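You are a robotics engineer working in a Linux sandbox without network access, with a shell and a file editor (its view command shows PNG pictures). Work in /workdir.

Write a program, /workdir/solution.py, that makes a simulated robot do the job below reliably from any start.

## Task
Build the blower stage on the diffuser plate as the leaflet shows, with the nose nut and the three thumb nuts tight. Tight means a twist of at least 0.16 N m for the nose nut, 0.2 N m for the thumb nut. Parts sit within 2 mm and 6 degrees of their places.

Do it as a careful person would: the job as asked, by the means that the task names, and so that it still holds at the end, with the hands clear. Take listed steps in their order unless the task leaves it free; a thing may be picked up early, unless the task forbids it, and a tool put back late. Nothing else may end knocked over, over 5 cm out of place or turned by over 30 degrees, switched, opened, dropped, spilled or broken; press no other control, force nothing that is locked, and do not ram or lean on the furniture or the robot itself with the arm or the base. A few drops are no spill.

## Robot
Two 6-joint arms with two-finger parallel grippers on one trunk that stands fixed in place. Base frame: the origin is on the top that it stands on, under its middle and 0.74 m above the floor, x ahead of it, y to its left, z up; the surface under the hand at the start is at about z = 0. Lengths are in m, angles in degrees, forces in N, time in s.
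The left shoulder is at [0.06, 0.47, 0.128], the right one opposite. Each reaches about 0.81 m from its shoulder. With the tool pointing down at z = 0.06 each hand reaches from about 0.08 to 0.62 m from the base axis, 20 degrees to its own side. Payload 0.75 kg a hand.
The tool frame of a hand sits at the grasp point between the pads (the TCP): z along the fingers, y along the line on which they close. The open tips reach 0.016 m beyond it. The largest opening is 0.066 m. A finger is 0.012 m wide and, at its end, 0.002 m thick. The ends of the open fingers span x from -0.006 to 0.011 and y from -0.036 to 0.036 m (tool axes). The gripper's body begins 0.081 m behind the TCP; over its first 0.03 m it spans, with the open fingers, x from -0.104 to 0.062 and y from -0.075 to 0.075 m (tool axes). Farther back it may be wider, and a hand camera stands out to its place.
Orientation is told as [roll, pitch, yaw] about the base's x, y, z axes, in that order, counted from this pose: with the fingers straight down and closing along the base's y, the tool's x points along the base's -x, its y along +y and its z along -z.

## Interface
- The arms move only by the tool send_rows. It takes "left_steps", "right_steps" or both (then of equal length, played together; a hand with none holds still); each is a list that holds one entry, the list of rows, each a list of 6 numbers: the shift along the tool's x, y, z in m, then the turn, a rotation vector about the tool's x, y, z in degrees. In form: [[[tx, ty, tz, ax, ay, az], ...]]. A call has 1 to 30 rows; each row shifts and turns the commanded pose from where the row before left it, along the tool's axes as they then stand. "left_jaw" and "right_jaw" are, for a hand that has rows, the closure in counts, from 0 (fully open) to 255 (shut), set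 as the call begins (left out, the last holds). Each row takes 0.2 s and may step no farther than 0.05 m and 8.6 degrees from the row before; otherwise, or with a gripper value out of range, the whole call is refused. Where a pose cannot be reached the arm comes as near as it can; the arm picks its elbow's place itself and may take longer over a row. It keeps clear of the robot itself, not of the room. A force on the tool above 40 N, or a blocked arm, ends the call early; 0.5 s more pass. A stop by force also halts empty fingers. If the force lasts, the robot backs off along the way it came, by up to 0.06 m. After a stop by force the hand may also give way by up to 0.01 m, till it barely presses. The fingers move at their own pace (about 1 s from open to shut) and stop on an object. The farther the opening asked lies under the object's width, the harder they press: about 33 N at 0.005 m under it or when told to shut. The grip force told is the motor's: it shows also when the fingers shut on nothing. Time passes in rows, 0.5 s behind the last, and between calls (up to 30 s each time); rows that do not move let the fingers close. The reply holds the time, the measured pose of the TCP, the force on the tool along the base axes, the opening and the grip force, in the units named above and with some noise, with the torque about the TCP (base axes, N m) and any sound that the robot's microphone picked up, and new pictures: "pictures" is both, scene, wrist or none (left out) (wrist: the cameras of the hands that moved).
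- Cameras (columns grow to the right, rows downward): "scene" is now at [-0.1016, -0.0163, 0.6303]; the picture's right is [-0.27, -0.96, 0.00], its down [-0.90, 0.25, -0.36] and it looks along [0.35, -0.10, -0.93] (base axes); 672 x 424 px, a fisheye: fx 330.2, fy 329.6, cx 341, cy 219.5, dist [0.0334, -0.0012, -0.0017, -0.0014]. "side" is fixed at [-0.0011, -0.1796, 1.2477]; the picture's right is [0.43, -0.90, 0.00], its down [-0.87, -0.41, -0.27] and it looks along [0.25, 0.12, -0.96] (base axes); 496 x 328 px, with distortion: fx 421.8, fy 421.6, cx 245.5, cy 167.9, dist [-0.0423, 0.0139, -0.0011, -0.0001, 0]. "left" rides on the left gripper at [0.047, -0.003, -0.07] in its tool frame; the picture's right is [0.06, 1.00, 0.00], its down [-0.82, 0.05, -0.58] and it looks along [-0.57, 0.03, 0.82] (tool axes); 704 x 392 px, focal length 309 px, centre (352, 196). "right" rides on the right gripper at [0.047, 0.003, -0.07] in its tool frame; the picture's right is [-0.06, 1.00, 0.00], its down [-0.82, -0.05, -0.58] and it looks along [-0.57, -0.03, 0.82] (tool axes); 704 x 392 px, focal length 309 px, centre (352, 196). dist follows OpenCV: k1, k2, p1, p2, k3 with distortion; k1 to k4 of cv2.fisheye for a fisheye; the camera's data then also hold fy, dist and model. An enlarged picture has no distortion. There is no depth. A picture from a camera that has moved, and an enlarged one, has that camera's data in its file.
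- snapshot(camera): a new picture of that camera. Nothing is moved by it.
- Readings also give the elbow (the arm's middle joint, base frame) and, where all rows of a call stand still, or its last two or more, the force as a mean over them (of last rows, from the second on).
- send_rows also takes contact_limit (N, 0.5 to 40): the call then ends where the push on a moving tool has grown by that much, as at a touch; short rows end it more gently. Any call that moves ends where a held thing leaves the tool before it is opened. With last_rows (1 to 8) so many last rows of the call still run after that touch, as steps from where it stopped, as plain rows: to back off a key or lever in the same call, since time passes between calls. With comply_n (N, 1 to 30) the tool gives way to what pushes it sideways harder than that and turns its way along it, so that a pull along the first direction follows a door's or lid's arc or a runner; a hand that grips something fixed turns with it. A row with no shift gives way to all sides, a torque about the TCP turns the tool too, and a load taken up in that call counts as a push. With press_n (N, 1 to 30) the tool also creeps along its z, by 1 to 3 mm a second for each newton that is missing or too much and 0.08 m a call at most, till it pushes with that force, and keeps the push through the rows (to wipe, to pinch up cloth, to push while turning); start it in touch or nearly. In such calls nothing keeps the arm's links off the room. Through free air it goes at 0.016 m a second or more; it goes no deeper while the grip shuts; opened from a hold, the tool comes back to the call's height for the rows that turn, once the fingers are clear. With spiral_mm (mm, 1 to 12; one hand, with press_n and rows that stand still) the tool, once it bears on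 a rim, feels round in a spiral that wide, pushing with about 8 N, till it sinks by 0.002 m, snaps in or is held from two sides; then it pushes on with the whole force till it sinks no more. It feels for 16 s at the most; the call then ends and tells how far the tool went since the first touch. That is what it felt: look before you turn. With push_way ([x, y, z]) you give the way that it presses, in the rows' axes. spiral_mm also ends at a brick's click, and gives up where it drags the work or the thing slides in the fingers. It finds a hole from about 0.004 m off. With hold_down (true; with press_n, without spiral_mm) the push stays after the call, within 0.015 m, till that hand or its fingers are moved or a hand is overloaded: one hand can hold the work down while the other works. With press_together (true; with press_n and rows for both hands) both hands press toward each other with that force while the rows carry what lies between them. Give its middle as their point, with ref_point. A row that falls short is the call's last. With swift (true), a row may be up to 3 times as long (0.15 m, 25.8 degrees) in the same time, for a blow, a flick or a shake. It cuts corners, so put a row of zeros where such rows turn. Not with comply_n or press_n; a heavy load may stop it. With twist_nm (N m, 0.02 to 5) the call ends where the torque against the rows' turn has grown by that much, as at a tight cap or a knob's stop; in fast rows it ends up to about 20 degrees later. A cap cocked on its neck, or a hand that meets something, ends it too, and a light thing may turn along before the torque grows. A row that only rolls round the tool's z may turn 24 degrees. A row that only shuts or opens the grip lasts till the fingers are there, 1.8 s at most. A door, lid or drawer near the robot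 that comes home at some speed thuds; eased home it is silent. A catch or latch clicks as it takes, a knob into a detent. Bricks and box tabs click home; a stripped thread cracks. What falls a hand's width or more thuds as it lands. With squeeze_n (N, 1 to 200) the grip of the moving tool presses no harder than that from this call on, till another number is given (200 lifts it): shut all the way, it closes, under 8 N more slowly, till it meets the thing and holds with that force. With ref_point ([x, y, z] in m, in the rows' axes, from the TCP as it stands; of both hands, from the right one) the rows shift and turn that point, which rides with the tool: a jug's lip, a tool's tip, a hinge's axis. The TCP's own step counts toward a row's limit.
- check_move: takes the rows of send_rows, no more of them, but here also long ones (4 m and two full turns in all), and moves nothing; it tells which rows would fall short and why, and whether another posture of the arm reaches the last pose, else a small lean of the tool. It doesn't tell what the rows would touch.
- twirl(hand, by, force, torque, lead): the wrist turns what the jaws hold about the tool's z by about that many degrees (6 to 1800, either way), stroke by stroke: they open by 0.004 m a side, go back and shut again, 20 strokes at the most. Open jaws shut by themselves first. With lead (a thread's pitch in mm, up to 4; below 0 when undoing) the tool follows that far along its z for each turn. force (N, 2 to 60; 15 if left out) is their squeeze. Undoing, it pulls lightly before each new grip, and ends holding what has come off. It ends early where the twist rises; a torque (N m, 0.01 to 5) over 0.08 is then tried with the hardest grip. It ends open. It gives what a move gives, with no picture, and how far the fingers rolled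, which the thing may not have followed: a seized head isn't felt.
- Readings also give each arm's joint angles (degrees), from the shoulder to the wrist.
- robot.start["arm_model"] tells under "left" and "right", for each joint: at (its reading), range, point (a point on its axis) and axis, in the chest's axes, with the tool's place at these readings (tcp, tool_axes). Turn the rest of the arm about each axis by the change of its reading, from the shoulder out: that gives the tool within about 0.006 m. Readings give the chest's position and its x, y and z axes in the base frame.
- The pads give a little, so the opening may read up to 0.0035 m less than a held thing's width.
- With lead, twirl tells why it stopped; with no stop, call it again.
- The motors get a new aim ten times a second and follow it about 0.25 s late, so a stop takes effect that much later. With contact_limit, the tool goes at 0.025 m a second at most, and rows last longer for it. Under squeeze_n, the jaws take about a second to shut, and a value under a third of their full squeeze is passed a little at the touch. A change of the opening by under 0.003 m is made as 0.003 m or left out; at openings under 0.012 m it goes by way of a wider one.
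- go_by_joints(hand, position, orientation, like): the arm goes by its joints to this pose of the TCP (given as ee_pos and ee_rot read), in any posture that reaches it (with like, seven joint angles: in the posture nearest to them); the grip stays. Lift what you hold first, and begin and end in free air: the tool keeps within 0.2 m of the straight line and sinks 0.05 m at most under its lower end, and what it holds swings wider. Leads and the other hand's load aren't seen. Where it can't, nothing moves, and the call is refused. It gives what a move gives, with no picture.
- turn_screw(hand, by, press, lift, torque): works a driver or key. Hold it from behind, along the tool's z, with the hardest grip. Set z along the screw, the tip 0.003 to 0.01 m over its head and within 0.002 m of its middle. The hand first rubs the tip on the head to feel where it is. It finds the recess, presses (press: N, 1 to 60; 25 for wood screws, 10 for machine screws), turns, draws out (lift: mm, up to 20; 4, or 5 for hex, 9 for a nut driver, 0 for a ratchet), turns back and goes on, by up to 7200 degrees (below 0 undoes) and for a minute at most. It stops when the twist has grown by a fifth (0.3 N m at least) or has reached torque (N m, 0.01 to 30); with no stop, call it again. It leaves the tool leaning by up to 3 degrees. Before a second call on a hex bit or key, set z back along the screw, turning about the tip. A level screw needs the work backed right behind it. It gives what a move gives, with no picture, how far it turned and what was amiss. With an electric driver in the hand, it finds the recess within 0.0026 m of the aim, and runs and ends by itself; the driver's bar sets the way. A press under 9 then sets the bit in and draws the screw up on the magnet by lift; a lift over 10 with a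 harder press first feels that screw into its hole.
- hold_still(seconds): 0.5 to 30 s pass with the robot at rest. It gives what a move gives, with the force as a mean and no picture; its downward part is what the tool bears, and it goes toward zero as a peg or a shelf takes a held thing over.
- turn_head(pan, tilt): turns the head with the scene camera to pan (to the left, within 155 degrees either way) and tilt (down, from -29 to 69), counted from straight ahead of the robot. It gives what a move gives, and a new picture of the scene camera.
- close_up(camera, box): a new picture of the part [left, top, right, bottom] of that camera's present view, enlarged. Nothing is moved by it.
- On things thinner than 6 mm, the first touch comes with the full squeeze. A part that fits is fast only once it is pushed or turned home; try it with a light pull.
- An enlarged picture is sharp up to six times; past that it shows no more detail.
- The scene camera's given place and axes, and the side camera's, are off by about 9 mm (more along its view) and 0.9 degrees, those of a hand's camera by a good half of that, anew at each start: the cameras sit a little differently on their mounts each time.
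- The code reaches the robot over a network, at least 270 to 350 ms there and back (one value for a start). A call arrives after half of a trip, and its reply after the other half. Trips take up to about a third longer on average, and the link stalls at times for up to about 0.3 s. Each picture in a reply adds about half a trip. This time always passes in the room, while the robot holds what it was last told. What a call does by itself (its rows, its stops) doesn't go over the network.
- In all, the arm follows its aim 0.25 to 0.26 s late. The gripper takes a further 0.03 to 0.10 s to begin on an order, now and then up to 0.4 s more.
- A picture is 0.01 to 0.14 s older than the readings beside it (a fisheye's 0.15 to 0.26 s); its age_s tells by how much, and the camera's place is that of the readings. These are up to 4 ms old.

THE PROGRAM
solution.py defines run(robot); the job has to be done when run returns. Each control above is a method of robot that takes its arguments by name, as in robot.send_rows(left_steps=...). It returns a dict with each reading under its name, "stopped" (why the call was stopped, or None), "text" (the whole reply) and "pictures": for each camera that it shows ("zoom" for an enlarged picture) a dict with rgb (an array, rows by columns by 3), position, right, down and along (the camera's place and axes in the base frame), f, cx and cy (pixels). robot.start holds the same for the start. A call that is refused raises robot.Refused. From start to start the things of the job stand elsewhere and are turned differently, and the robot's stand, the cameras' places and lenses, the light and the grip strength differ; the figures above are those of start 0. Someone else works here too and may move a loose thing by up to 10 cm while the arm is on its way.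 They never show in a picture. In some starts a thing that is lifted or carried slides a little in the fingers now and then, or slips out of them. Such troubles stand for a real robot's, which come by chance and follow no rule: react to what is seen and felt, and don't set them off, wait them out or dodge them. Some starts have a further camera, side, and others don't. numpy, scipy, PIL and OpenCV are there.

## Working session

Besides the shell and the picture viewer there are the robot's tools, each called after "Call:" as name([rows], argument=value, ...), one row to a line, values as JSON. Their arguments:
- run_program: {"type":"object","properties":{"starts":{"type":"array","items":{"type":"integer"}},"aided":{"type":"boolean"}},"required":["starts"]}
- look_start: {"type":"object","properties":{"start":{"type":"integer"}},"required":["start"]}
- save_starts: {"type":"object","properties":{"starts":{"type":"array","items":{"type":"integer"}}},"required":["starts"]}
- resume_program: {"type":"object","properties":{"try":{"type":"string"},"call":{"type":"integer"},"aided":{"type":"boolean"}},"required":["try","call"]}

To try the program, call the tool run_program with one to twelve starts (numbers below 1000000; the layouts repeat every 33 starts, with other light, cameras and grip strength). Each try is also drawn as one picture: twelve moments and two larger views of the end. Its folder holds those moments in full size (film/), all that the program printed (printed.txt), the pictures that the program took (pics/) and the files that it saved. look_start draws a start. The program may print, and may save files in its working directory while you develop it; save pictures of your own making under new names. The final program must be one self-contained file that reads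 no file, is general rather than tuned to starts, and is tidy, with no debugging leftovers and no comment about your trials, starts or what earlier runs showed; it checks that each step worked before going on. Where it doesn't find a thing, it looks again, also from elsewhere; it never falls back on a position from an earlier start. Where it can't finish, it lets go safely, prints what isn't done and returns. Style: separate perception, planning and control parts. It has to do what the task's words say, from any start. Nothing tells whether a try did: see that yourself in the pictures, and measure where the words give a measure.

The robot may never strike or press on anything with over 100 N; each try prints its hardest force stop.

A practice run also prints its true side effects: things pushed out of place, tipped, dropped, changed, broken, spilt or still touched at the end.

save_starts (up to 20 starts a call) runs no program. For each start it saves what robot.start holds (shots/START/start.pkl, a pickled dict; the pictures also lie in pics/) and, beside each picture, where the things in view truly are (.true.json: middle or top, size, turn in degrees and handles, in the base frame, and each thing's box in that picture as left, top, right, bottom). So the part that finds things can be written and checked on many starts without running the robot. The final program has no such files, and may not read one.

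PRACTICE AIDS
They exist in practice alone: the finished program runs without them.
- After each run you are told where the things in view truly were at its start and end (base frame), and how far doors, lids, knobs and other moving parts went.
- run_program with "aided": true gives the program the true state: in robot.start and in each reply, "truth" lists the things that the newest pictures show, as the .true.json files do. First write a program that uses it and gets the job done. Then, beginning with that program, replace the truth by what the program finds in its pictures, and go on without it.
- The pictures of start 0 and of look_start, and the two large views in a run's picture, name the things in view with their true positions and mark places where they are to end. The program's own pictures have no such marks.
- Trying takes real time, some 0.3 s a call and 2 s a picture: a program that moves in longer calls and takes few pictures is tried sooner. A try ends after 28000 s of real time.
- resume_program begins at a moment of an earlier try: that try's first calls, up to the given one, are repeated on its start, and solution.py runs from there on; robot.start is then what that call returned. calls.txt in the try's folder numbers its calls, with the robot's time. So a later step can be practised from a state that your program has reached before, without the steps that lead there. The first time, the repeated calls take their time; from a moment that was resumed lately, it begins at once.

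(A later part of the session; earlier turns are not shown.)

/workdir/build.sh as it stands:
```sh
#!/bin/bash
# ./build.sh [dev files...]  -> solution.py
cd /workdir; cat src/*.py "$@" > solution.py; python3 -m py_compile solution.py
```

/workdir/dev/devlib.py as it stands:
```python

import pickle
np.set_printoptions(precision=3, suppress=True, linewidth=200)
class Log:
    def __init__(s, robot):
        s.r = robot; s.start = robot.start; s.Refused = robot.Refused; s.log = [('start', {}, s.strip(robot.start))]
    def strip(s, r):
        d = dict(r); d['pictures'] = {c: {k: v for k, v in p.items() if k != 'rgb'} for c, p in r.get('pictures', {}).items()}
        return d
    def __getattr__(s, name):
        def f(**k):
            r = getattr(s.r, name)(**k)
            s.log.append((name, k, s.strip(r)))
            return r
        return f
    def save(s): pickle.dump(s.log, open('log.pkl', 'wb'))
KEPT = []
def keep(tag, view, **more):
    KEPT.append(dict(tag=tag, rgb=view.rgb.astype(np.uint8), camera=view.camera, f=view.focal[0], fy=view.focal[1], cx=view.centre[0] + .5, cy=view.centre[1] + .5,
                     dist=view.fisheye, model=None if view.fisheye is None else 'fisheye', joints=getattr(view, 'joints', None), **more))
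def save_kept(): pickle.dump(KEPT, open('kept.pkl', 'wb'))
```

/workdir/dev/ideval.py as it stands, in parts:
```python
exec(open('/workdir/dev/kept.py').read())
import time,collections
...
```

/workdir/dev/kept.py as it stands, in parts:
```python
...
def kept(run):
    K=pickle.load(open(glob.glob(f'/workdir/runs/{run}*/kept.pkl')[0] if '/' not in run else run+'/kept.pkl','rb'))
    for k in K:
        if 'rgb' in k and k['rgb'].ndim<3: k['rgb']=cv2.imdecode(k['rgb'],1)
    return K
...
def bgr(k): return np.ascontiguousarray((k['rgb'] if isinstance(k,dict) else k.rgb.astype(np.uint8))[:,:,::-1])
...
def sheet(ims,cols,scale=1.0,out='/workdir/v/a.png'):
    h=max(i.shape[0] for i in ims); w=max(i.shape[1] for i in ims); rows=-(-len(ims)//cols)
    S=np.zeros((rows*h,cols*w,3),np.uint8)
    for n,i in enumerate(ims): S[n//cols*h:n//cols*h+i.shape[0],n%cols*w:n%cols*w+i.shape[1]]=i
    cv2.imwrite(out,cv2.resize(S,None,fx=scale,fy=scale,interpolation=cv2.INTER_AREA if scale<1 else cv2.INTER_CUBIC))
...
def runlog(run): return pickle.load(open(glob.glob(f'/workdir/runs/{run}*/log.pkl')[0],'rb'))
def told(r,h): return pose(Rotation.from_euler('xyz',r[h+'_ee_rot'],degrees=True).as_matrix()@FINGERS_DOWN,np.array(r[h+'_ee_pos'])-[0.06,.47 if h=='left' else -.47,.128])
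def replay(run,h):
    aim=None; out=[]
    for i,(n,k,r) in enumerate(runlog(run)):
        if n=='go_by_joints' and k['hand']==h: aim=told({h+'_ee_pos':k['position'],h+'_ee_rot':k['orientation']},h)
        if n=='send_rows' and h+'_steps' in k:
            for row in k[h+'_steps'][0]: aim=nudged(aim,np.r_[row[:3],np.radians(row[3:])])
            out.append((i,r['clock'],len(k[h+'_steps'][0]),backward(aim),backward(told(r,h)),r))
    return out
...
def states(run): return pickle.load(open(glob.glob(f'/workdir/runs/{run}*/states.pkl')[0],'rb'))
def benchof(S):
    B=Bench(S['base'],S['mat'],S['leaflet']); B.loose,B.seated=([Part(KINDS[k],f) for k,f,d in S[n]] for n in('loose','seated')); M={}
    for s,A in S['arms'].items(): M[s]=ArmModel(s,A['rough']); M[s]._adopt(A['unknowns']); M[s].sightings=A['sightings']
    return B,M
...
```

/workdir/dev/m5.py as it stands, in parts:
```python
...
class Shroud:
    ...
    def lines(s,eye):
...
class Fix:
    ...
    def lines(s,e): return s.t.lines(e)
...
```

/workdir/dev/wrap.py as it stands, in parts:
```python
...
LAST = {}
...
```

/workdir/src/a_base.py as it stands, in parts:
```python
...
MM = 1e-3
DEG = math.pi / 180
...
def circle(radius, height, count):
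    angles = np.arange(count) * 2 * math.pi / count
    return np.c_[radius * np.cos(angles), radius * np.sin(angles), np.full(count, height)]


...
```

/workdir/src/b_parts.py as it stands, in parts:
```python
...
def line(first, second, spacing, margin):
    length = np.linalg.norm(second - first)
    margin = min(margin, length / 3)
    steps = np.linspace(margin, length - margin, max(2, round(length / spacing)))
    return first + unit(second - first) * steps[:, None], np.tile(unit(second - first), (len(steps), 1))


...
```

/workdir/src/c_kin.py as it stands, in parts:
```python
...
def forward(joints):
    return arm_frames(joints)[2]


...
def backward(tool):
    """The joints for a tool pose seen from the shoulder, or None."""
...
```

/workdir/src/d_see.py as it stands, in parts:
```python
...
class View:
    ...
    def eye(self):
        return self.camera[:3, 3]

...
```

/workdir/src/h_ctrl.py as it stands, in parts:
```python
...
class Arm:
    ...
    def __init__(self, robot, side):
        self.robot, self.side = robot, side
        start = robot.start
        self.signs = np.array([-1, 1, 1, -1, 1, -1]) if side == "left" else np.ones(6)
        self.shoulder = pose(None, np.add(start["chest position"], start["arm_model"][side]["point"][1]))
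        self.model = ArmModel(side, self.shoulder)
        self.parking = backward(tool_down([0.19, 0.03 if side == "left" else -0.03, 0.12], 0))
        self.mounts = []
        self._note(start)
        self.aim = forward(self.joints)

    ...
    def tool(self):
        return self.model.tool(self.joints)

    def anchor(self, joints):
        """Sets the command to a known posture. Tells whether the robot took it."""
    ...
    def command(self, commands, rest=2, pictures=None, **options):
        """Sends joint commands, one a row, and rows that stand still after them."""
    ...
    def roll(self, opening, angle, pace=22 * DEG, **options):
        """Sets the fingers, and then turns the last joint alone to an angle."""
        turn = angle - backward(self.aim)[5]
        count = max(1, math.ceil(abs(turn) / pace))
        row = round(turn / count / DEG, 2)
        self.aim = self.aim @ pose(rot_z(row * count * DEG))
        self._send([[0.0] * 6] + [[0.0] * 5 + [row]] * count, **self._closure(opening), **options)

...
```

View /workdir/v/a.png

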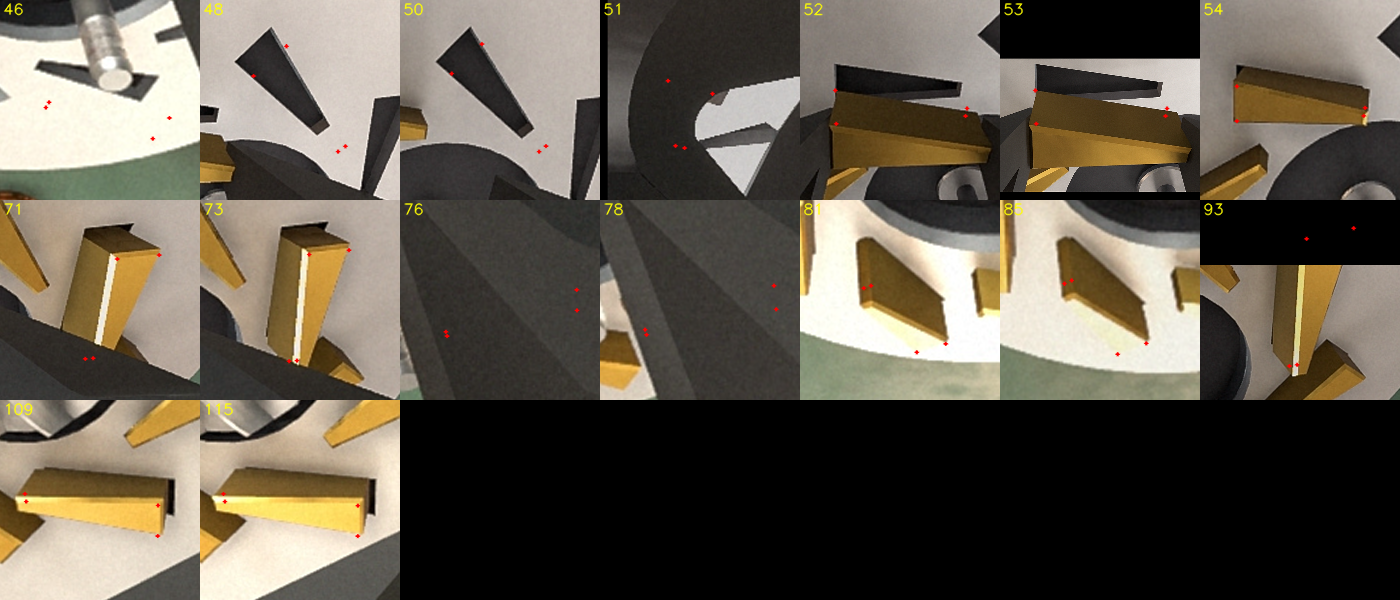

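```bash
cd /workdir && sed -n 42,49p runs/032_start39/lines.txt | cut -c1-140; cat > /tmp/u.py <<'E'
exec(open('/workdir/dev/kept.py').read())
S=states('032_start39'); B,M=benchof(S[5][1]); L=runlog('032_start39')
for i,t,n,qc,q,r in replay('032_start39','left'):
    if 115<i<127: print(i,t,n,np.degrees(qc).round(2),np.degrees(q-qc).round(2),(M['left'].tool(q)[:3,3]*1000).round(1),r['left_wrist_force'],r['left_opening'],L[i][1].get('left_jaw'))
K=kept('032_start39'); print(M['left'].tool(q))
ims=[bgr(K[i]) for i in (53,54)]; sheet(ims,2,1)
E
python3 /tmp/u.py
```

```text
   219 #106 MOVE 3 diffuser vane left lean -3 spin 90 w 38 from [-22. 187.] to [13. 59. 44.] cost 0.2
   225 #108   confirm 0.9 [-0.5 -0.3  0.   0.   0.   0.2] v 51
   232 #114   picked 37.0
   238 #115   sight True [-0.1 -0.1 -0.2] [-0.1 -0.  -0.1]
   238 #116   held 0.96 [ 0.3  0.8  0.4  0.1 -0.5 -0.4] v 53
   243 #119   sink [-0.4  0.2  3.4] -> [ 0.6 -0.2 -5.2 -0.2 -0.6 -0.2] aim -6.5
   246 #122   sink [ 0.6 -0.2 -5.2] -> [ 0.4 -0.1 -5.5 -0.2 -0.7 -0.2] aim -9.0
   250 #125   seated True 0.5 [ 0.3  0.9 -0.   0.  -0.  -0.1] v 54
117 240.5 2 [-62.09  50.84  35.86  -2.52  91.56  76.96] [-0.05  0.23  1.06  0.05 -0.43 -0.07] [10.1 57.4 78.1] [-5.4, 8.3, -1.3] 0.037 None
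118 241.5 1 [-62.14  49.52  36.46  -2.46  90.71  76.18] [ 0.05  1.59  0.35 -0.05  0.26  0.45] [10.8 56.8 78.4] [-3.6, 5.2, -2.0] 0.037 None
119 242.7 2 [-62.09  51.81  36.38  -2.52  90.95  76.63] [-0.01 -0.02  0.74  0.04 -0.26 -0.07] [10.5 57.4 69.8] [0.7, -0.6, 2.4] 0.037 None
120 243.7 1 [-62.1   51.92  36.65  -2.48  90.7   76.57] [-0.   -0.13  0.53  0.   -0.06  0.  ] [10.5 57.4 69.5] [2.7, -5.1, 10.1] 0.037 None
121 244.7 1 [-62.1   52.11  36.61  -2.48  90.71  76.57] [ 0.   -0.13  0.2  -0.02  0.21 -0.01] [10.5 57.3 69.6] [-8.1, 15.2, 4.0] 0.037 None
122 245.7 1 [-62.1   52.27  36.62  -2.48  90.71  76.57] [ 0.01 -0.24  0.1  -0.02  0.25 -0.  ] [10.6 57.2 69.5] [-4.1, 6.7, 8.1] 0.037 None
123 246.7 1 [-62.09  50.51  36.2   -2.5   90.97  76.57] [-0.07  1.67 -0.85  0.16  0.93 -0.12] [11.  56.2 75.2] [-8.3, 15.7, -3.1] 0.037 None
124 247.9 1 [-62.09  50.51  36.2   -2.5   90.97  76.57] [-0.08  1.78 -1.23  0.09  1.08 -0.14] [11.  55.4 76.1] [-2.8, 3.1, -0.5] 0.0559 39
125 249.7 5 [-61.83  55.9   17.64  -2.7  104.58  75.87] [-0.26 -0.03  1.91  0.27 -0.89 -0.07] [ 11.4  55.8 120.1] [-5.5, 11.4, -2.9] 0.0559 None
126 256.9 30 [  9.12 -32.5  115.38   0.22  96.51   8.76] [-0.16  1.3  -0.38 -0.01 -0.25  0.23] [-58.8 601.9 246.3] [5.6, 0.9, 3.1] 0.0559 None
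[[-0.998 -0.057  0.015 -0.059]
 [-0.057  0.998  0.     0.599]
 [-0.015 -0.001 -1.     0.247]
 [ 0.     0.     0.     1.   ]]
```

View /workdir/v/a.png

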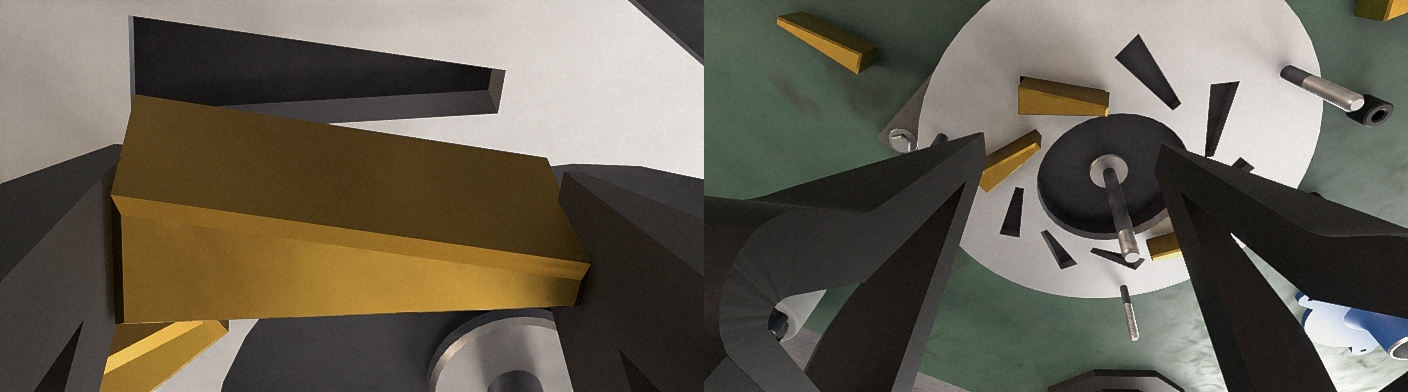

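```bash
cd /workdir
cat > dev/m_x.py <<'E'
def main(j):
    a = j.arms['right']; a.anchor(a.parking)
    def st(t): print(t, round(ROBOT.clock(), 1), np.degrees(a.joints - backward(a.aim))[[1, 2, 4]].round(2), (a.tool[:3, 3] / MM).round(1), np.degrees(a.joints)[[1, 2, 4]].round(2))
    q = np.radians([10, 44, 33, 0, 100, 0]); a.anchor(q); st('there')
    for name, f in (('rows', lambda c: a.command([c], rest=0)), ('joints', a.anchor)):
        a.anchor(q); st('--' + name)
        for d in (1.2, 1.8, 2.1, 2.3, 2.5, 0.7, 0.7, -1.5, 0, 1.8, 2.1, 0.4):
            f(q + [0, d * DEG, 0, 0, 0, 0]); st(f'{name} {d}')
    for d in (-4, 2, -10, 0):
        a.anchor(q + [0, d * DEG, 0, 0, 0, 0]); st(f'big {d}')
    for d in (150, -150):
        a.anchor(q + [0, 0, 0, 0, 0, d * DEG]); st(f'roll by joints {d}')
    for d in (150, -150, 150):
        a.roll(0.03, d * DEG); st(f'roll by rows {d}')
E
./build.sh dev/devlib.py dev/wrap.py dev/m_x.py
```

```text
(no output)
```

Call:
run_program(starts=[39])

```text
start 39: the program ran to its end; ended at 48 s after 35 calls; force stops 0; side effects: none; picture: runs/034_start39/film.png
truly, at the start (base frame, m): diffuser vane middle [0.467, 0.082, 0.011], turned 160.0 degrees; diffuser vane middle [0.469, 0.198, 0.011], turned 151.0 degrees; diffuser vane middle [0.298, 0.288, 0.011], turned 111.0 degrees; diffuser vane middle [0.288, 0.088, 0.011], turned -104.0 degrees; diffuser vane middle [0.438, 0.42, 0.011], turned 32.0 degrees; diffuser vane middle [0.286, 0.149, 0.011], turned -82.0 degrees; diffuser vane middle [0.167, 0.055, 0.011], turned -80.0 degrees; diffuser vane middle [0.479, -0.13, 0.011], turned 156.0 degrees; diffuser vane middle [0.242, 0.051, 0.011], turned -74.0 degrees; shaft collar middle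 [0.287, 0.209, 0.005], turned -8.0 degrees; labyrinth seal middle [0.41, 0.093, 0.006], turned 5.0 degrees; stage impeller middle [0.41, 0.3, 0.023], turned -129.0 degrees; inlet shroud middle [0.437, -0.459, 0.023], turned -83.0 degrees; spacer sleeve middle [0.451, -0.188, 0.008], turned 33.0 degrees; spacer sleeve middle [0.405, -0.249, 0.008], turned -74.0 degrees; spacer sleeve middle [0.158, -0.561, 0.008], turned 24.0 degrees
truly, at the end (base frame, m): diffuser vane middle [0.467, 0.082, 0.011], turned 160.0 degrees; diffuser vane middle [0.469, 0.198, 0.011], turned 151.0 degrees; diffuser vane middle [0.298, 0.288, 0.011], turned 111.0 degrees; diffuser vane middle [0.288, 0.088, 0.011], turned -104.0 degrees; diffuser vane middle [0.438, 0.42, 0.011], turned 32.0 degrees; diffuser vane middle [0.286, 0.149, 0.011], turned -82.0 degrees; diffuser vane middle [0.167, 0.055, 0.011], turned -80.0 degrees; diffuser vane middle [0.479, -0.13, 0.011], turned 156.0 degrees; diffuser vane middle [0.242, 0.051, 0.011], turned -74.0 degrees; shaft collar middle [0.287, 0.209, 0.005], turned -8.0 degrees; labyrinth seal middle [0.41, 0.093, 0.006], turned 5.0 degrees; stage impeller middle [0.41, 0.3, 0.023], turned -129.0 degrees; inlet shroud middle [0.437, -0.459, 0.023], turned -83.0 degrees; spacer sleeve middle [0.451, -0.188, 0.008], turned 33.0 degrees; spacer sleeve middle [0.405, -0.249, 0.008], turned -74.0 degrees; spacer sleeve middle [0.158, -0.561, 0.008], turned 24.0 degrees
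86 -0.09] [ 604.7 -374.   153.1] [45.32 33.87 99.91]
rows 0 15.1 [ 1.07  1.03 -0.4 ] [ 605.4 -374.4  154.7] [45.09 33.98 99.62]
rows 1.8 16.1 [0.62 0.24 0.14] [ 605.9 -373.9  145.7] [ 46.42  33.25 100.13]
rows 2.1 17.2 [ 0.14  1.02 -0.46] [ 606.  -374.   143.4] [46.26 33.99 99.55]
rows 0.4 18.2 [ 2.    0.74 -0.23] [ 605.9 -373.9  143.4] [46.39 33.75 99.76]
--joints 19.2 [2.37 0.4  0.13] [ 605.5 -373.9  145.4] [ 46.37  33.4  100.13]
joints 1.2 20.2 [ 1.27  0.34 -0.01] [ 606.1 -373.3  144.7] [46.47 33.34 99.99]
joints 1.8 21.2 [ 0.66  0.35 -0.01] [ 606.1 -373.6  144.8] [46.46 33.35 99.99]
joints 2.1 22.2 [0.73 0.08 0.19] [ 606.2 -373.6  142.6] [ 46.83  33.08 100.19]
joints 2.3 23.2 [ 0.62 -0.03  0.31] [ 606.1 -373.7  142.3] [ 46.92  32.97 100.31]
joints 2.5 24.2 [ 0.16  1.07 -0.53] [ 606.1 -373.6  139.1] [46.66 34.07 99.47]
joints 0.7 25.2 [ 2.05  0.58 -0.13] [ 606.  -373.6  140.8] [46.75 33.58 99.87]
joints 0.7 26.2 [2.13 0.35 0.02] [ 606.1 -373.6  141.2] [ 46.83  33.35 100.02]
joints -1.5 27.3 [3.2  0.12 0.08] [ 606.1 -373.6  153.3] [ 45.7   33.12 100.08]
joints 0 28.3 [ 1.44  0.96 -0.4 ] [ 605.6 -373.9  151.5] [45.44 33.96 99.6 ]
joints 1.8 29.4 [-0.14  0.81 -0.38] [ 606.  -374.   150.1] [45.66 33.81 99.62]
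joints 2.1 30.4 [0.53 0.24 0.13] [ 606.  -373.9  143.7] [ 46.63  33.24 100.13]
joints 0.4 31.4 [2.14 0.4  0.05] [ 605.8 -373.8  143.7] [ 46.54  33.4  100.05]
big -4 32.5 [ 3.12  0.33 -0.04] [ 604.4 -374.   177.2] [43.12 33.33 99.96]
big 2 33.6 [ 0.03  0.56 -0.19] [ 606.1 -373.7  147.8] [46.03 33.56 99.81]
big -10 34.8 [ 2.63  0.57 -0.01] [ 594.9 -375.5  237.9] [36.63 33.57 99.99]
big 0 36.0 [ 0.61 -0.12  0.31] [ 605.4 -374.4  165.1] [ 44.61  32.88 100.31]
roll by joints 150 38.9 [ 0.76  0.56 -0.21] [ 605.6 -373.9  160.1] [44.76 33.56 99.79]
roll by joints -150 43.8 [ 0.74  0.72 -0.29] [ 605.5 -373.9  159.5] [44.74 33.72 99.71]
Traceback (most recent call last):
  File "solution.py", line 2246, in run
    main(JOB)
    ~~~~^^^^^
  File "solution.py", line 2273, in main
    a.roll(0.03, d * DEG); st(f'roll by rows {d}')
    ~~~~~~^^^^^^^^^^^^^^^
  File "solution.py", line 2185, in g
    if after: after(r, *a, **k)
              ~~~~~^^^^^^^^^^^^
  File "solution.py", line 2252, in _roll
    rp = arm.reply; s = arm.side; p = transform(inverse(arm.tool), [*LAST['goal'][:2, 3], arm.tool[2, 3] - .015]) / MM
                                                                     ~~~~^^^^^^^^
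KeyError: 'goal'

clock 47.9 calls 36 pics 0 real 77 cpu 0 seated None
```

```bash
cd /workdir && cat > /tmp/u.py <<'E'
exec(open('/workdir/dev/kept.py').read())
L=runlog('034_start39')
for i,(n,k,r) in enumerate(L):
    if i>2: print(i,n[:4],np.degrees(backward(told(r,'right')))[[1,2,4]].round(2), np.delete(r['right_joint angles'],2)[[1,2,4]], r['right_ee_rot'], r['right_ee_pos'])
L=runlog('032_start39')
for i,(n,k,r) in enumerate(L):
    if 116<i<126: print(i,n[:4],np.degrees(backward(told(r,'left')))[[1,2,4]].round(2), np.delete(r['left_joint angles'],2)[[1,2,4]], r['left_ee_rot'], r['left_ee_pos'])
E
python3 /tmp/u.py
```

```text
3 go_b [ 44.85  32.7  100.64] [ 44.9  32.6 100.8] [-0.1, -1.8, 9.9] [0.6048, -0.3749, 0.1636]
4 send [ 45.52  33.08 100.19] [ 45.6  32.9 100.4] [-0.1, -1.2, 9.9] [0.6058, -0.3747, 0.1552]
5 send [ 46.31  32.98 100.21] [ 46.3  33.  100.2] [-0.1, -0.5, 9.9] [0.6063, -0.3745, 0.1481]
6 send [46.45 33.08 99.97] [46.3 33.3 99.9] [-0.1, -0.5, 9.8] [0.6069, -0.3744, 0.1463]
7 send [ 46.92  33.28 100.2 ] [ 46.9  33.3 100.2] [-0.1, 0.4, 9.9] [0.6057, -0.3744, 0.1407]
8 send [46.87 33.46 99.98] [ 46.9  33.4 100. ] [-0.1, 0.3, 9.9] [0.606, -0.3743, 0.1403]
9 send [46.72 34.07 99.62] [46.8 33.9 99.7] [0.0, 0.4, 9.9] [0.6056, -0.3742, 0.1386]
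10 send [46.68 34.12 99.6 ] [46.8 33.9 99.7] [0.0, 0.4, 9.9] [0.6055, -0.3742, 0.1387]
11 send [45.37 33.78 99.95] [45.4 33.8 99.9] [0.0, -0.9, 9.9] [0.6047, -0.374, 0.1531]
12 send [45.14 33.9  99.66] [45.2 33.9 99.7] [-0.1, -1.3, 9.9] [0.6054, -0.3744, 0.1547]
13 send [ 46.46  33.16 100.18] [ 46.5  33.1 100.2] [-0.1, -0.2, 9.9] [0.6059, -0.3739, 0.1457]
14 send [46.31 33.91 99.59] [46.5 33.6 99.8] [-0.1, -0.2, 9.9] [0.606, -0.374, 0.1434]
15 send [46.43 33.66 99.8 ] [46.6 33.5 99.9] [0.0, -0.1, 9.9] [0.6059, -0.3739, 0.1434]
16 go_b [ 46.42  33.31 100.17] [ 46.6  33.  100.4] [0.0, -0.1, 9.9] [0.6055, -0.3739, 0.1454]
17 go_b [ 46.52  33.25 100.03] [ 46.5  33.2 100. ] [0.1, -0.2, 9.9] [0.6061, -0.3733, 0.1447]
18 go_b [ 46.51  33.26 100.04] [ 46.5  33.2 100.1] [0.0, -0.2, 9.9] [0.6061, -0.3736, 0.1448]
19 go_b [ 46.88  32.99 100.24] [ 46.9  33.  100.3] [0.0, 0.1, 9.9] [0.6062, -0.3736, 0.1426]
20 go_b [ 46.97  32.88 100.36] [ 46.9  33.1 100.2] [0.0, 0.2, 9.9] [0.6061, -0.3737, 0.1423]
21 go_b [46.71 33.99 99.51] [46.8 33.8 99.6] [0.0, 0.2, 9.9] [0.6061, -0.3736, 0.1391]
22 go_b [46.8  33.49 99.92] [ 46.9  33.3 100.1] [0.1, 0.2, 9.9] [0.606, -0.3736, 0.1408]
23 go_b [ 46.88  33.26 100.06] [ 46.9  33.3 100.1] [0.1, 0.2, 9.9] [0.6061, -0.3736, 0.1412]
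24 go_b [ 45.75  33.03 100.12] [ 45.8  32.9 100.3] [0.0, -1.1, 9.9] [0.6061, -0.3736, 0.1533]
25 go_b [45.49 33.87 99.64] [45.5 33.9 99.6] [0.0, -1.0, 9.9] [0.6056, -0.3739, 0.1515]
26 go_b [45.71 33.73 99.67] [45.7 33.8 99.7] [0.0, -0.9, 9.9] [0.606, -0.374, 0.1501]
27 go_b [ 46.68  33.15 100.17] [ 46.6  33.3 100.1] [0.0, 0.0, 9.9] [0.606, -0.3739, 0.1437]
28 go_b [ 46.59  33.31 100.1 ] [ 46.6  33.3 100.1] [0.0, 0.0, 9.9] [0.6058, -0.3738, 0.1437]
29 go_b [ 43.16  33.24 100.  ] [ 43.2  33.2 100.1] [0.0, -3.6, 9.9] [0.6044, -0.374, 0.1772]
30 go_b [46.08 33.47 99.85] [46.1 33.4 99.9] [0.0, -0.6, 9.9] [0.6061, -0.3737, 0.1478]
31 go_b [ 36.68  33.49 100.03] [ 36.9  33.1 100.3] [0.1, -9.8, 9.9] [0.5949, -0.3755, 0.2379]
32 go_b [ 44.66  32.79 100.35] [ 44.6  32.9 100.3] [-0.1, -2.2, 9.9] [0.6054, -0.3744, 0.1651]
33 go_b [44.81 33.47 99.83] [44.7 33.8 99.6] [1.0, 1.6, -139.7] [0.6056, -0.3739, 0.1601]
34 go_b [44.79 33.63 99.75] [44.8 33.6 99.8] [-0.9, 1.6, 159.6] [0.6055, -0.3739, 0.1595]
35 send [ 44.94  33.16 100.15] [ 45.   33.1 100.1] [0.9, 1.5, -139.3] [0.6054, -0.3743, 0.1604]
117 send [51.07 36.92 91.13] [51.1 36.9 91.1] [0.3, -2.6, -139.1] [0.3205, -0.0412, 0.0811]
118 send [51.1  36.81 90.98] [51.2 36.7 91.1] [0.5, -2.7, -138.8] [0.3212, -0.0418, 0.0814]
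119 send [51.8  37.12 90.7 ] [51.8 37.1 90.7] [-0.2, -2.5, -138.7] [0.3209, -0.0412, 0.0728]
120 send [51.79 37.18 90.64] [51.9 37.1 90.7] [-0.2, -2.5, -138.7] [0.3209, -0.0412, 0.0725]
121 send [51.98 36.81 90.92] [52.2 36.5 91.1] [-0.3, -2.5, -138.7] [0.3209, -0.0413, 0.0726]
122 send [52.04 36.72 90.96] [52.2 36.5 91.1] [-0.3, -2.5, -138.7] [0.321, -0.0414, 0.0725]
123 send [52.18 35.35 91.91] [52.2 35.3 91.9] [0.0, -2.4, -138.7] [0.3214, -0.0424, 0.0782]
124 send [52.29 34.97 92.05] [52.2 35.1 91.9] [0.1, -2.5, -138.7] [0.3214, -0.0431, 0.0791]
125 send [ 55.86  19.55 103.69] [ 56.2  19.  104. ] [0.3, -2.5, -138.5] [0.3219, -0.0421, 0.123]
```

```bash
cd /workdir && cat > dev/m_x.py <<'E'
def main(j):
    a = j.arms['right']; a.anchor(a.parking); LAST['goal'] = np.eye(4)
    for q in (np.radians([10, 44, 33, 0, 100, 0]), np.radians([10, 15, 85, 0, 80, 0])):
        a.anchor(q - [0, 4 * DEG, 0, 0, 0, 0]); a.anchor(q)
        c = q.copy()
        for k, d, n in ((1, 0.1, 24), (1, -0.25, 8), (4, 0.08, 16), (4, -0.08, 16), (1, 0, 4), (2, 0.15, 14)):
            for _ in range(n):
                c[k] += d * DEG; a.command([c], rest=0)
E
./build.sh dev/devlib.py dev/wrap.py dev/m_x.py
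cat > dev/plot.py <<'E'
import numpy as np, cv2
def plot(panels, out='/workdir/v/a.png', W=1400, H=170):
    ims=[]
    for title, series in panels:
        im=np.full((H,W,3),255,np.uint8); al=np.concatenate([np.asarray(s,float) for s in series]); lo,hi=np.nanmin(al),np.nanmax(al); hi+=1e-9
        step=10**np.floor(np.log10((hi-lo)/2+1e-9))
        for g in np.arange(np.ceil(lo/step)*step,hi,step):
            y=int(H-8-(g-lo)/(hi-lo)*(H-16)); cv2.line(im,(0,y),(W,y),(225,225,225)); cv2.putText(im,f'{g:.1f}',(0,y),0,.3,(0,0,0))
        for s,c in zip(series,[(200,0,0),(0,0,220),(0,150,0),(0,0,0)]):
            p=np.c_[30+np.arange(len(s))*(W-40)/len(s),H-8-(np.asarray(s)-lo)/(hi-lo)*(H-16)].astype(np.int32)
            cv2.polylines(im,[p],False,c,1,cv2.LINE_AA); [cv2.circle(im,tuple(map(int,x)),2,c,-1) for x in p]
        cv2.putText(im,title,(60,12),0,.45,(0,0,0)); cv2.line(im,(0,H-1),(W,H-1),(0,0,0)); ims.append(im)
    cv2.imwrite(out,np.vstack(ims))
E
```

```text
(no output)
```

Call:
run_program(starts=[39])

```text
start 39: the program ran to its end; ended at 174 s after 169 calls; force stops 0; side effects: none; picture: runs/035_start39/film.png
truly, at the start (base frame, m): diffuser vane middle [0.467, 0.082, 0.011], turned 160.0 degrees; diffuser vane middle [0.469, 0.198, 0.011], turned 151.0 degrees; diffuser vane middle [0.298, 0.288, 0.011], turned 111.0 degrees; diffuser vane middle [0.288, 0.088, 0.011], turned -104.0 degrees; diffuser vane middle [0.438, 0.42, 0.011], turned 32.0 degrees; diffuser vane middle [0.286, 0.149, 0.011], turned -82.0 degrees; diffuser vane middle [0.167, 0.055, 0.011], turned -80.0 degrees; diffuser vane middle [0.479, -0.13, 0.011], turned 156.0 degrees; diffuser vane middle [0.242, 0.051, 0.011], turned -74.0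 degrees; shaft collar middle [0.287, 0.209, 0.005], turned -8.0 degrees; labyrinth seal middle [0.41, 0.093, 0.006], turned 5.0 degrees; stage impeller middle [0.41, 0.3, 0.023], turned -129.0 degrees; inlet shroud middle [0.437, -0.459, 0.023], turned -83.0 degrees; spacer sleeve middle [0.451, -0.188, 0.008], turned 33.0 degrees; spacer sleeve middle [0.405, -0.249, 0.008], turned -74.0 degrees; spacer sleeve middle [0.158, -0.561, 0.008], turned 24.0 degrees
truly, at the end (base frame, m): diffuser vane middle [0.467, 0.082, 0.011], turned 160.0 degrees; diffuser vane middle [0.469, 0.198, 0.011], turned 151.0 degrees; diffuser vane middle [0.298, 0.288, 0.011], turned 111.0 degrees; diffuser vane middle [0.288, 0.088, 0.011], turned -104.0 degrees; diffuser vane middle [0.438, 0.42, 0.011], turned 32.0 degrees; diffuser vane middle [0.286, 0.149, 0.011], turned -82.0 degrees; diffuser vane middle [0.167, 0.055, 0.011], turned -80.0 degrees; diffuser vane middle [0.479, -0.13, 0.011], turned 156.0 degrees; diffuser vane middle [0.242, 0.051, 0.011], turned -74.0 degrees; shaft collar middle [0.287, 0.209, 0.005], turned -8.0 degrees; labyrinth seal middle [0.41, 0.093, 0.006], turned 5.0 degrees; stage impeller middle [0.41, 0.3, 0.023], turned -129.0 degrees; inlet shroud middle [0.437, -0.459, 0.023], turned -83.0 degrees; spacer sleeve middle [0.451, -0.188, 0.008], turned 33.0 degrees; spacer sleeve middle [0.405, -0.249, 0.008], turned -74.0 degrees; spacer sleeve middle [0.158, -0.561, 0.008], turned 24.0 degrees
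clock 173.9 calls 170 pics 0 real 273 cpu 1 seated None
```

```bash
cd /workdir && cat > /tmp/u.py <<'E'
exec(open('/workdir/dev/kept.py').read()); from dev.plot import plot
R=replay('035_start39','right'); h=len(R)//2
for name,rr in (('a',R[:h]),('b',R[h:])):
    qc=np.degrees([x[3] for x in rr]); q=np.degrees([x[4] for x in rr])
    P=np.array([forward(x[4])[:3,3]*1000 for x in rr]); Pc=np.array([forward(x[3])[:3,3]*1000 for x in rr])
    pitch=lambda a:a[:,1]+a[:,2]+a[:,4]
    plot([('shoulder',[qc[:,1],q[:,1]]),('elbow',[qc[:,2],q[:,2]]),('q5',[qc[:,4],q[:,4]]),('pitch',[pitch(qc),pitch(q)]),('radial',[np.hypot(*Pc[:,:2].T),np.hypot(*P[:,:2].T)]),('z',[Pc[:,2],P[:,2]])],f'/workdir/v/p{name}.png',W=760,H=150)
cv2.imwrite('/workdir/v/a.png',np.hstack([cv2.imread('/workdir/v/pa.png'),cv2.imread('/workdir/v/pb.png')]))
E
python3 /tmp/u.py
```

```text
(no output)
```

View /workdir/v/a.png

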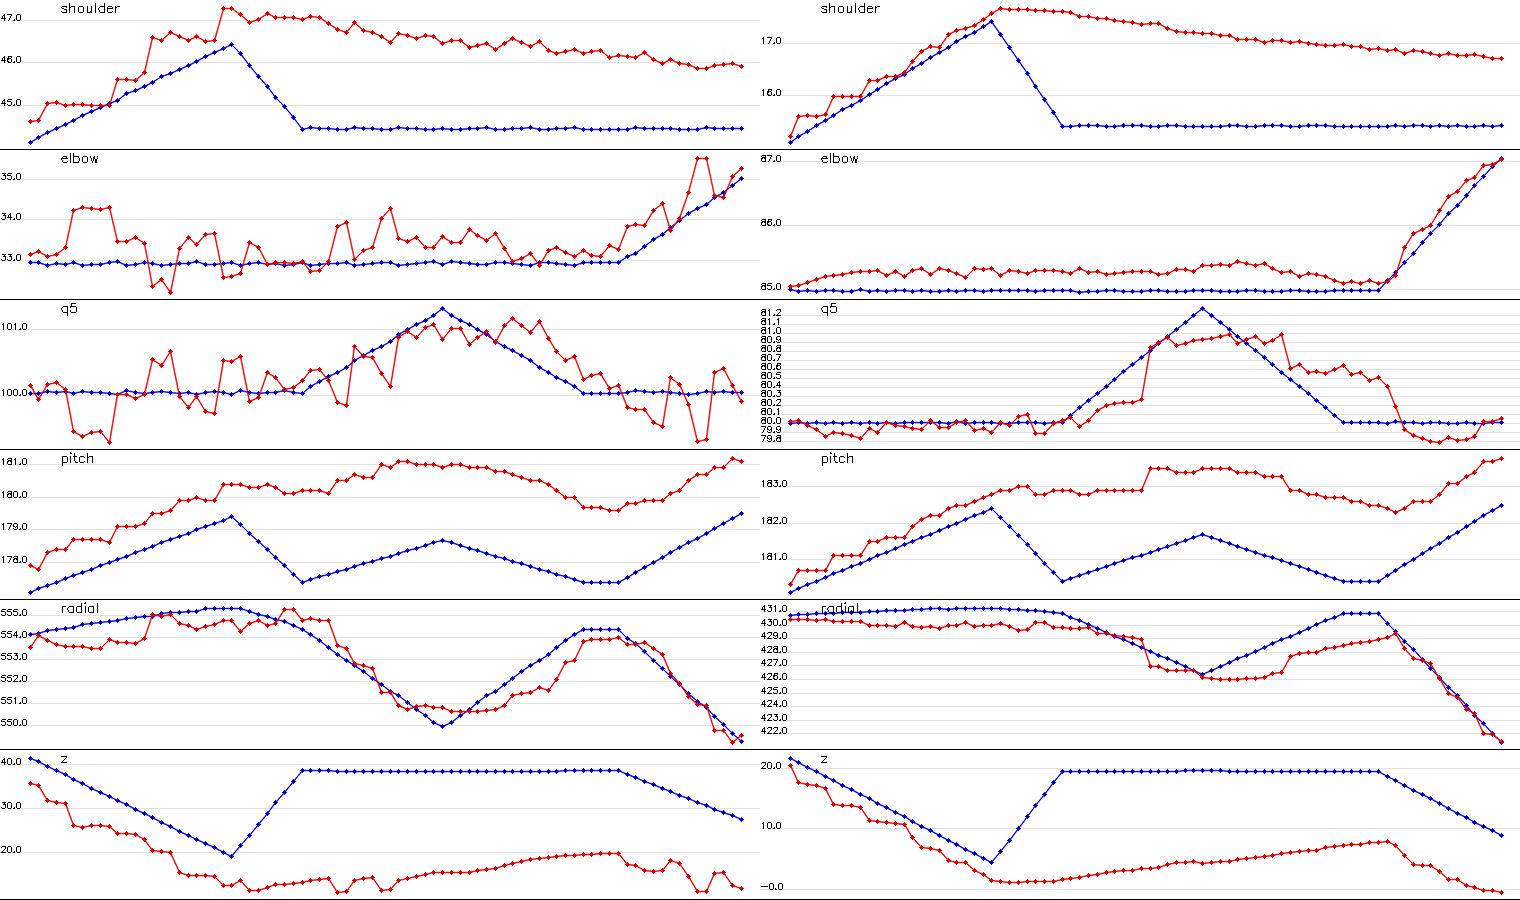

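```bash
cd /workdir
grep -B3 -h "held thing left" runs/032_*/lines.txt | grep -E "MOVE|TROUB" | cut -c1-110; grep -B9 -A3 "seated False" runs/032_start43/lines.txt | head -14 | cut -c1-120; cat > /tmp/u.py <<'E'
exec(open('/workdir/dev/kept.py').read())
import re
# elbow at insertion vs tries
for s in range(33,45):
    run=f'032_start{s}'; L=runlog(run); out=[]; cur=None
    for l in open(f'/workdir/runs/{run}/lines.txt'):
        m=re.match(r'\s*(\d+) #(\d+) (.*)',l)
        if not m: continue
        c,t=int(m[2]),m[3].split()
        if t[0]=='MOVE': cur=[t[3][:4],t[4],0,0]; out.append(cur)
        if t[0]=='sink' and t[-1]=='-6.5':
            cur[2]+=1; cur[3]=np.degrees(backward(told(L[c][2],cur[1]))[2])
    print(s,' '.join(f'{o[0][0]}{o[3]:.0f}x{o[2]}' for o in out if o[2]))
E
python3 /tmp/u.py
```

```text
   586 #321 MOVE 18 diffuser vane left lean 0 spin 90 w 38 from [-191.  -94.] to [-58. -18.  44.] cost 3.0
   604 #331 TROUBLE the left arm was stopped: stopped in row 4 (left hand): the held thing left the tool; the 
   610 #335 MOVE 20 diffuser vane right lean 0 spin 270 w 38 from [-187. -101.] to [-58. -18.  44.] cost 3.1
   636 #347 TROUBLE the right arm was stopped: stopped in row 5 (right hand): the held thing left the tool; th
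   858 #485 MOVE 18 labyrinth seal left lean 0 spin 300 w 41 from [ 64. 191.] to [ 0.  0. 32.] cost 3.0
   882 #497 TROUBLE the left arm was stopped: stopped in row 4 (left hand): the held thing left the tool; the 
   420 #220 MOVE 8 diffuser vane left lean 0 spin 0 w 10 from [-128.  392.] to [-189.   32.    0.] cost 7.1
   446 #233 TROUBLE the left arm was stopped: stopped in row 4 (left hand): the held thing left the tool; the 
   318 #146   sink [-0.1  0.6 -4.1] -> [-0.2  0.6 -4.1 -0.6 -0.1  0.1] aim -9.0
   322 #149   seated True 0.8 [-0.4 -0.1 -0.1  0.   0.   0.2] v 52
   322 #149 MOVE 6 diffuser vane left lean 0 spin 90 w 38 from [-60. 286.] to [-28.  53.  44.] cost 3.0
   339 #153   confirm 0.96 [ 1.2 -0.  -0.1  0.  -0.   0.1] v 53
   348 #159   picked 36.8
   353 #160   sight True [-0.1 -0.1 -0.1] [-0.  -0.1 -0.1]
   353 #161   held 0.97 [-0.1 -0.3  0.7  0.1 -0.1 -0.2] v 55
   358 #164   sink [-0.5  0.6  5.3] -> [-0.2 -0.2 -5.8 -0.5 -0.  -0.1] aim -6.5
   364 #169   sink [-0.2 -0.2 -5.8] -> [-0.2  0.3 -5.9 -0.7 -0.1  0. ] aim -9.0
   368 #172   seated False 0.2 [-0.4  0.3 -0.  -0.   0.  -2.5] v 56
   371 #174   seated False 0.1 [-0.2  2.   0.  -0.   0.   1.2] v 57
   375 #176   seated True 0.43 [-1.5  0.4 -0.  -0.2 -0.   0. ] v 58
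   375 #176 MOVE 7 diffuser vane left lean 22 spin 90 w 38 from [-241.  382.] to [60. -2. 44.] cost 5.7
   388 #179 TROUBLE the diffuser vane is no longer where it wasTraceback (most recent call last):
  File "/tmp/u.py", line 12, in <module>
    cur[2]+=1; cur[3]=np.degrees(backward(told(L[c][2],cur[1]))[2])
                                          ~~~~^^^^^^^^^^^^^^^^
  File "<string>", line 28, in told
KeyError: 'lean_ee_rot'
```

```bash
cd /workdir && sed -i "s/cur=\[t\[3\]\[:4\],t\[4\],0,0\]/cur=[t[t.index('lean')-2][:4],t[t.index('lean')-1],0,0]/" /tmp/u.py && python3 /tmp/u.py; cat > /tmp/u2.py <<'E'
exec(open('/workdir/dev/kept.py').read())
S=states('032_start43'); B,M=benchof(S[8][1]); L=runlog('032_start43')
for i,t,n,qc,q,r in replay('032_start43','left'):
    if 160<i<173: print(i,t,n,np.degrees(qc).round(2),np.degrees(q-qc).round(2),(M['left'].tool(q)[:3,3]*1000).round(1),r['left_wrist_force'],r['left_opening'],L[i][1].get('left_jaw'))
K=kept('032_start43'); ims=[bgr(K[i]) for i in (55,56,57,58)]; sheet(ims,2,.8)
E
python3 /tmp/u2.py
```

```text
33 v74x1 v76x1 v38x3 v80x3 v77x1 v44x1 v61x1 v49x5 v76x1 c39x1 s59x3 i46x1 n55x1 s86x1 s40x5 s40x2 s48x1 n89x2 n89x1 n31x1
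34 v69x1 v69x1 v41x1 v78x1 v99x2 v94x1 v55x1 v89x1 v101x1 c27x1 s45x3 i46x3 n83x1 s68x3 s107x1 s55x3 s82x1 n70x1 n109x1 n66x1
35 v89x3 v58x1 v66x1 v42x1 v38x1 v61x3 v41x2 v40x1 v94x1 c40x1 s33x3 i41x1 n69x5 s99x1 s50x1 s63x1 s69x1 n100x5 n52x3 n49x1
36 v101x1 v42x1 v35x1 v82x1 v77x1 v35x1 v47x1 v105x1 v91x1 c34x1 s89x6 i26x1 n85x1 s108x1 s70x1 s66x1 s83x1 n110x1 n58x1 n68x1
37 v75x1 v77x1 v81x1 v77x1 v40x1 v64x1 v62x1 v65x1 v63x1 c49x1 s35x3 i42x1 n52x1 s87x1 s87x1 s43x1 s50x1 n88x1 n32x1 n88x1
38 v76x1 v81x1 v39x1 v77x1 v41x1 v18x2 v75x1 v60x1 v58x10 v54x3 v69x1 c48x1 s59x3 i39x1 n48x1 s88x1 s44x3 s47x1 s47x1 n89x1 n88x1 n34x1
39 v99x3 v41x1 v37x1 v69x1 v35x4 v38x1 v47x1 v103x1 v90x3 c38x1 s47x3 i47x1 n83x5 s71x5 s108x1 s50x1 s81x1 s81x1 s82x1 s82x1 s68x1 s95x1 s69x1 n55x2 n108x1 n66x3
40 v99x3 v68x1 v104x1 v37x1 v40x1 v41x1 v34x1 v88x8 v101x10
41 v100x1 v70x1 v45x1 v94x1 v41x1 v42x3 v31x1 v90x3 v101x1 c32x1 s47x3 i49x1 n86x1 s108x1 s69x1 s66x1 s83x1 n110x1 n72x1 n68x1
42 v51x1 v111x1 v48x1 v103x1 v31x1 v105x1 v36x1 v38x2 v99x1 c30x1 s54x11 s86x3 i34x3 n93x1 s115x3 s64x2 s77x3 s92x1 n116x1 n79x1 n77x1
43 v69x1 v39x1 v71x1 v97x1 v97x1 v44x1 v38x1 v100x1 v101x3 c83x1 s34x3 i31x1 n85x1 s68x1 s108x1 s60x1 s82x1 n70x1 n111x1 n68x1
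44 v76x1 v75x1 v80x1 v38x1 v76x1 v39x1 v64x1 v61x1 v63x1 c49x1 s59x6 i42x1 n49x1 s87x1 s32x5 s42x1 s49x1 n88x3 n34x1 n89x1
162 355.3 2 [-66.82  47.09  43.25  -2.    86.83  23.75] [-0.   -0.04  0.81  0.01 -0.23 -0.08] [-30.2  50.9  82.2] [-0.5, 0.1, 2.4] 0.0368 None
163 356.5 1 [-66.83  45.55  43.55  -1.43  86.23  23.68] [ 0.01  1.49  0.85 -0.1  -0.17  0.09] [-28.4  50.9  80.6] [-0.4, 0.9, -1.2] 0.0368 None
164 357.8 2 [-66.82  47.99  43.96  -1.54  86.05  23.77] [ 0.02  0.53 -0.2  -0.01  0.39  0.02] [-28.4  51.3  69.4] [-5.6, 14.0, 0.5] 0.0368 None
165 359.0 1 [-66.79  48.59  43.29  -1.55  86.43  23.8 ] [-0.01  0.09  0.16  0.04  0.24 -0.02] [-28.3  51.2  69.4] [-4.3, 9.1, 4.5] 0.0368 None
166 360.1 1 [-66.8   48.77  43.29  -1.55  86.43  23.79] [-0.01 -0.06  0.11  0.04  0.27 -0.02] [-28.3  51.1  69.4] [-5.8, 12.8, 4.8] 0.0368 None
167 361.2 1 [-66.8   48.96  43.26  -1.55  86.45  23.8 ] [-0.02 -0.   -0.32 -0.01  0.59 -0.13] [-28.4  50.8  69.4] [0.3, 1.0, 12.6] 0.0368 None
168 362.4 1 [-66.8   49.11  43.28  -1.55  86.43  23.79] [-0.02 -0.13 -0.41 -0.01  0.64 -0.13] [-28.4  50.7  69.4] [2.5, -1.4, 14.2] 0.0368 None
169 363.5 1 [-66.8   49.3   43.25  -1.55  86.45  23.79] [-0.02 -0.31 -0.36 -0.01  0.61 -0.13] [-28.4  50.7  69.3] [2.6, -6.3, 18.8] 0.0368 None
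170 364.6 1 [-66.82  47.45  42.43  -1.56  87.05  23.66] [-0.01  1.48 -0.51  0.05  0.89 -0.04] [-28.2  50.3  74.9] [-5.4, 14.0, -3.1] 0.0368 None
171 365.9 1 [-66.82  47.45  42.43  -1.56  87.05  23.66] [-0.03  1.49 -0.65  0.06  0.81 -0.06] [-28.   49.5  75.6] [-0.6, 1.1, 0.0] 0.046 77
172 368.1 6 [-67.03  50.66  28.23  -1.55  98.48  23.86] [ 0.13  0.71  0.31 -0.02  0.1  -0.11] [-28.   47.7 120.4] [-6.2, 15.3, -4.5] 0.046 None
```

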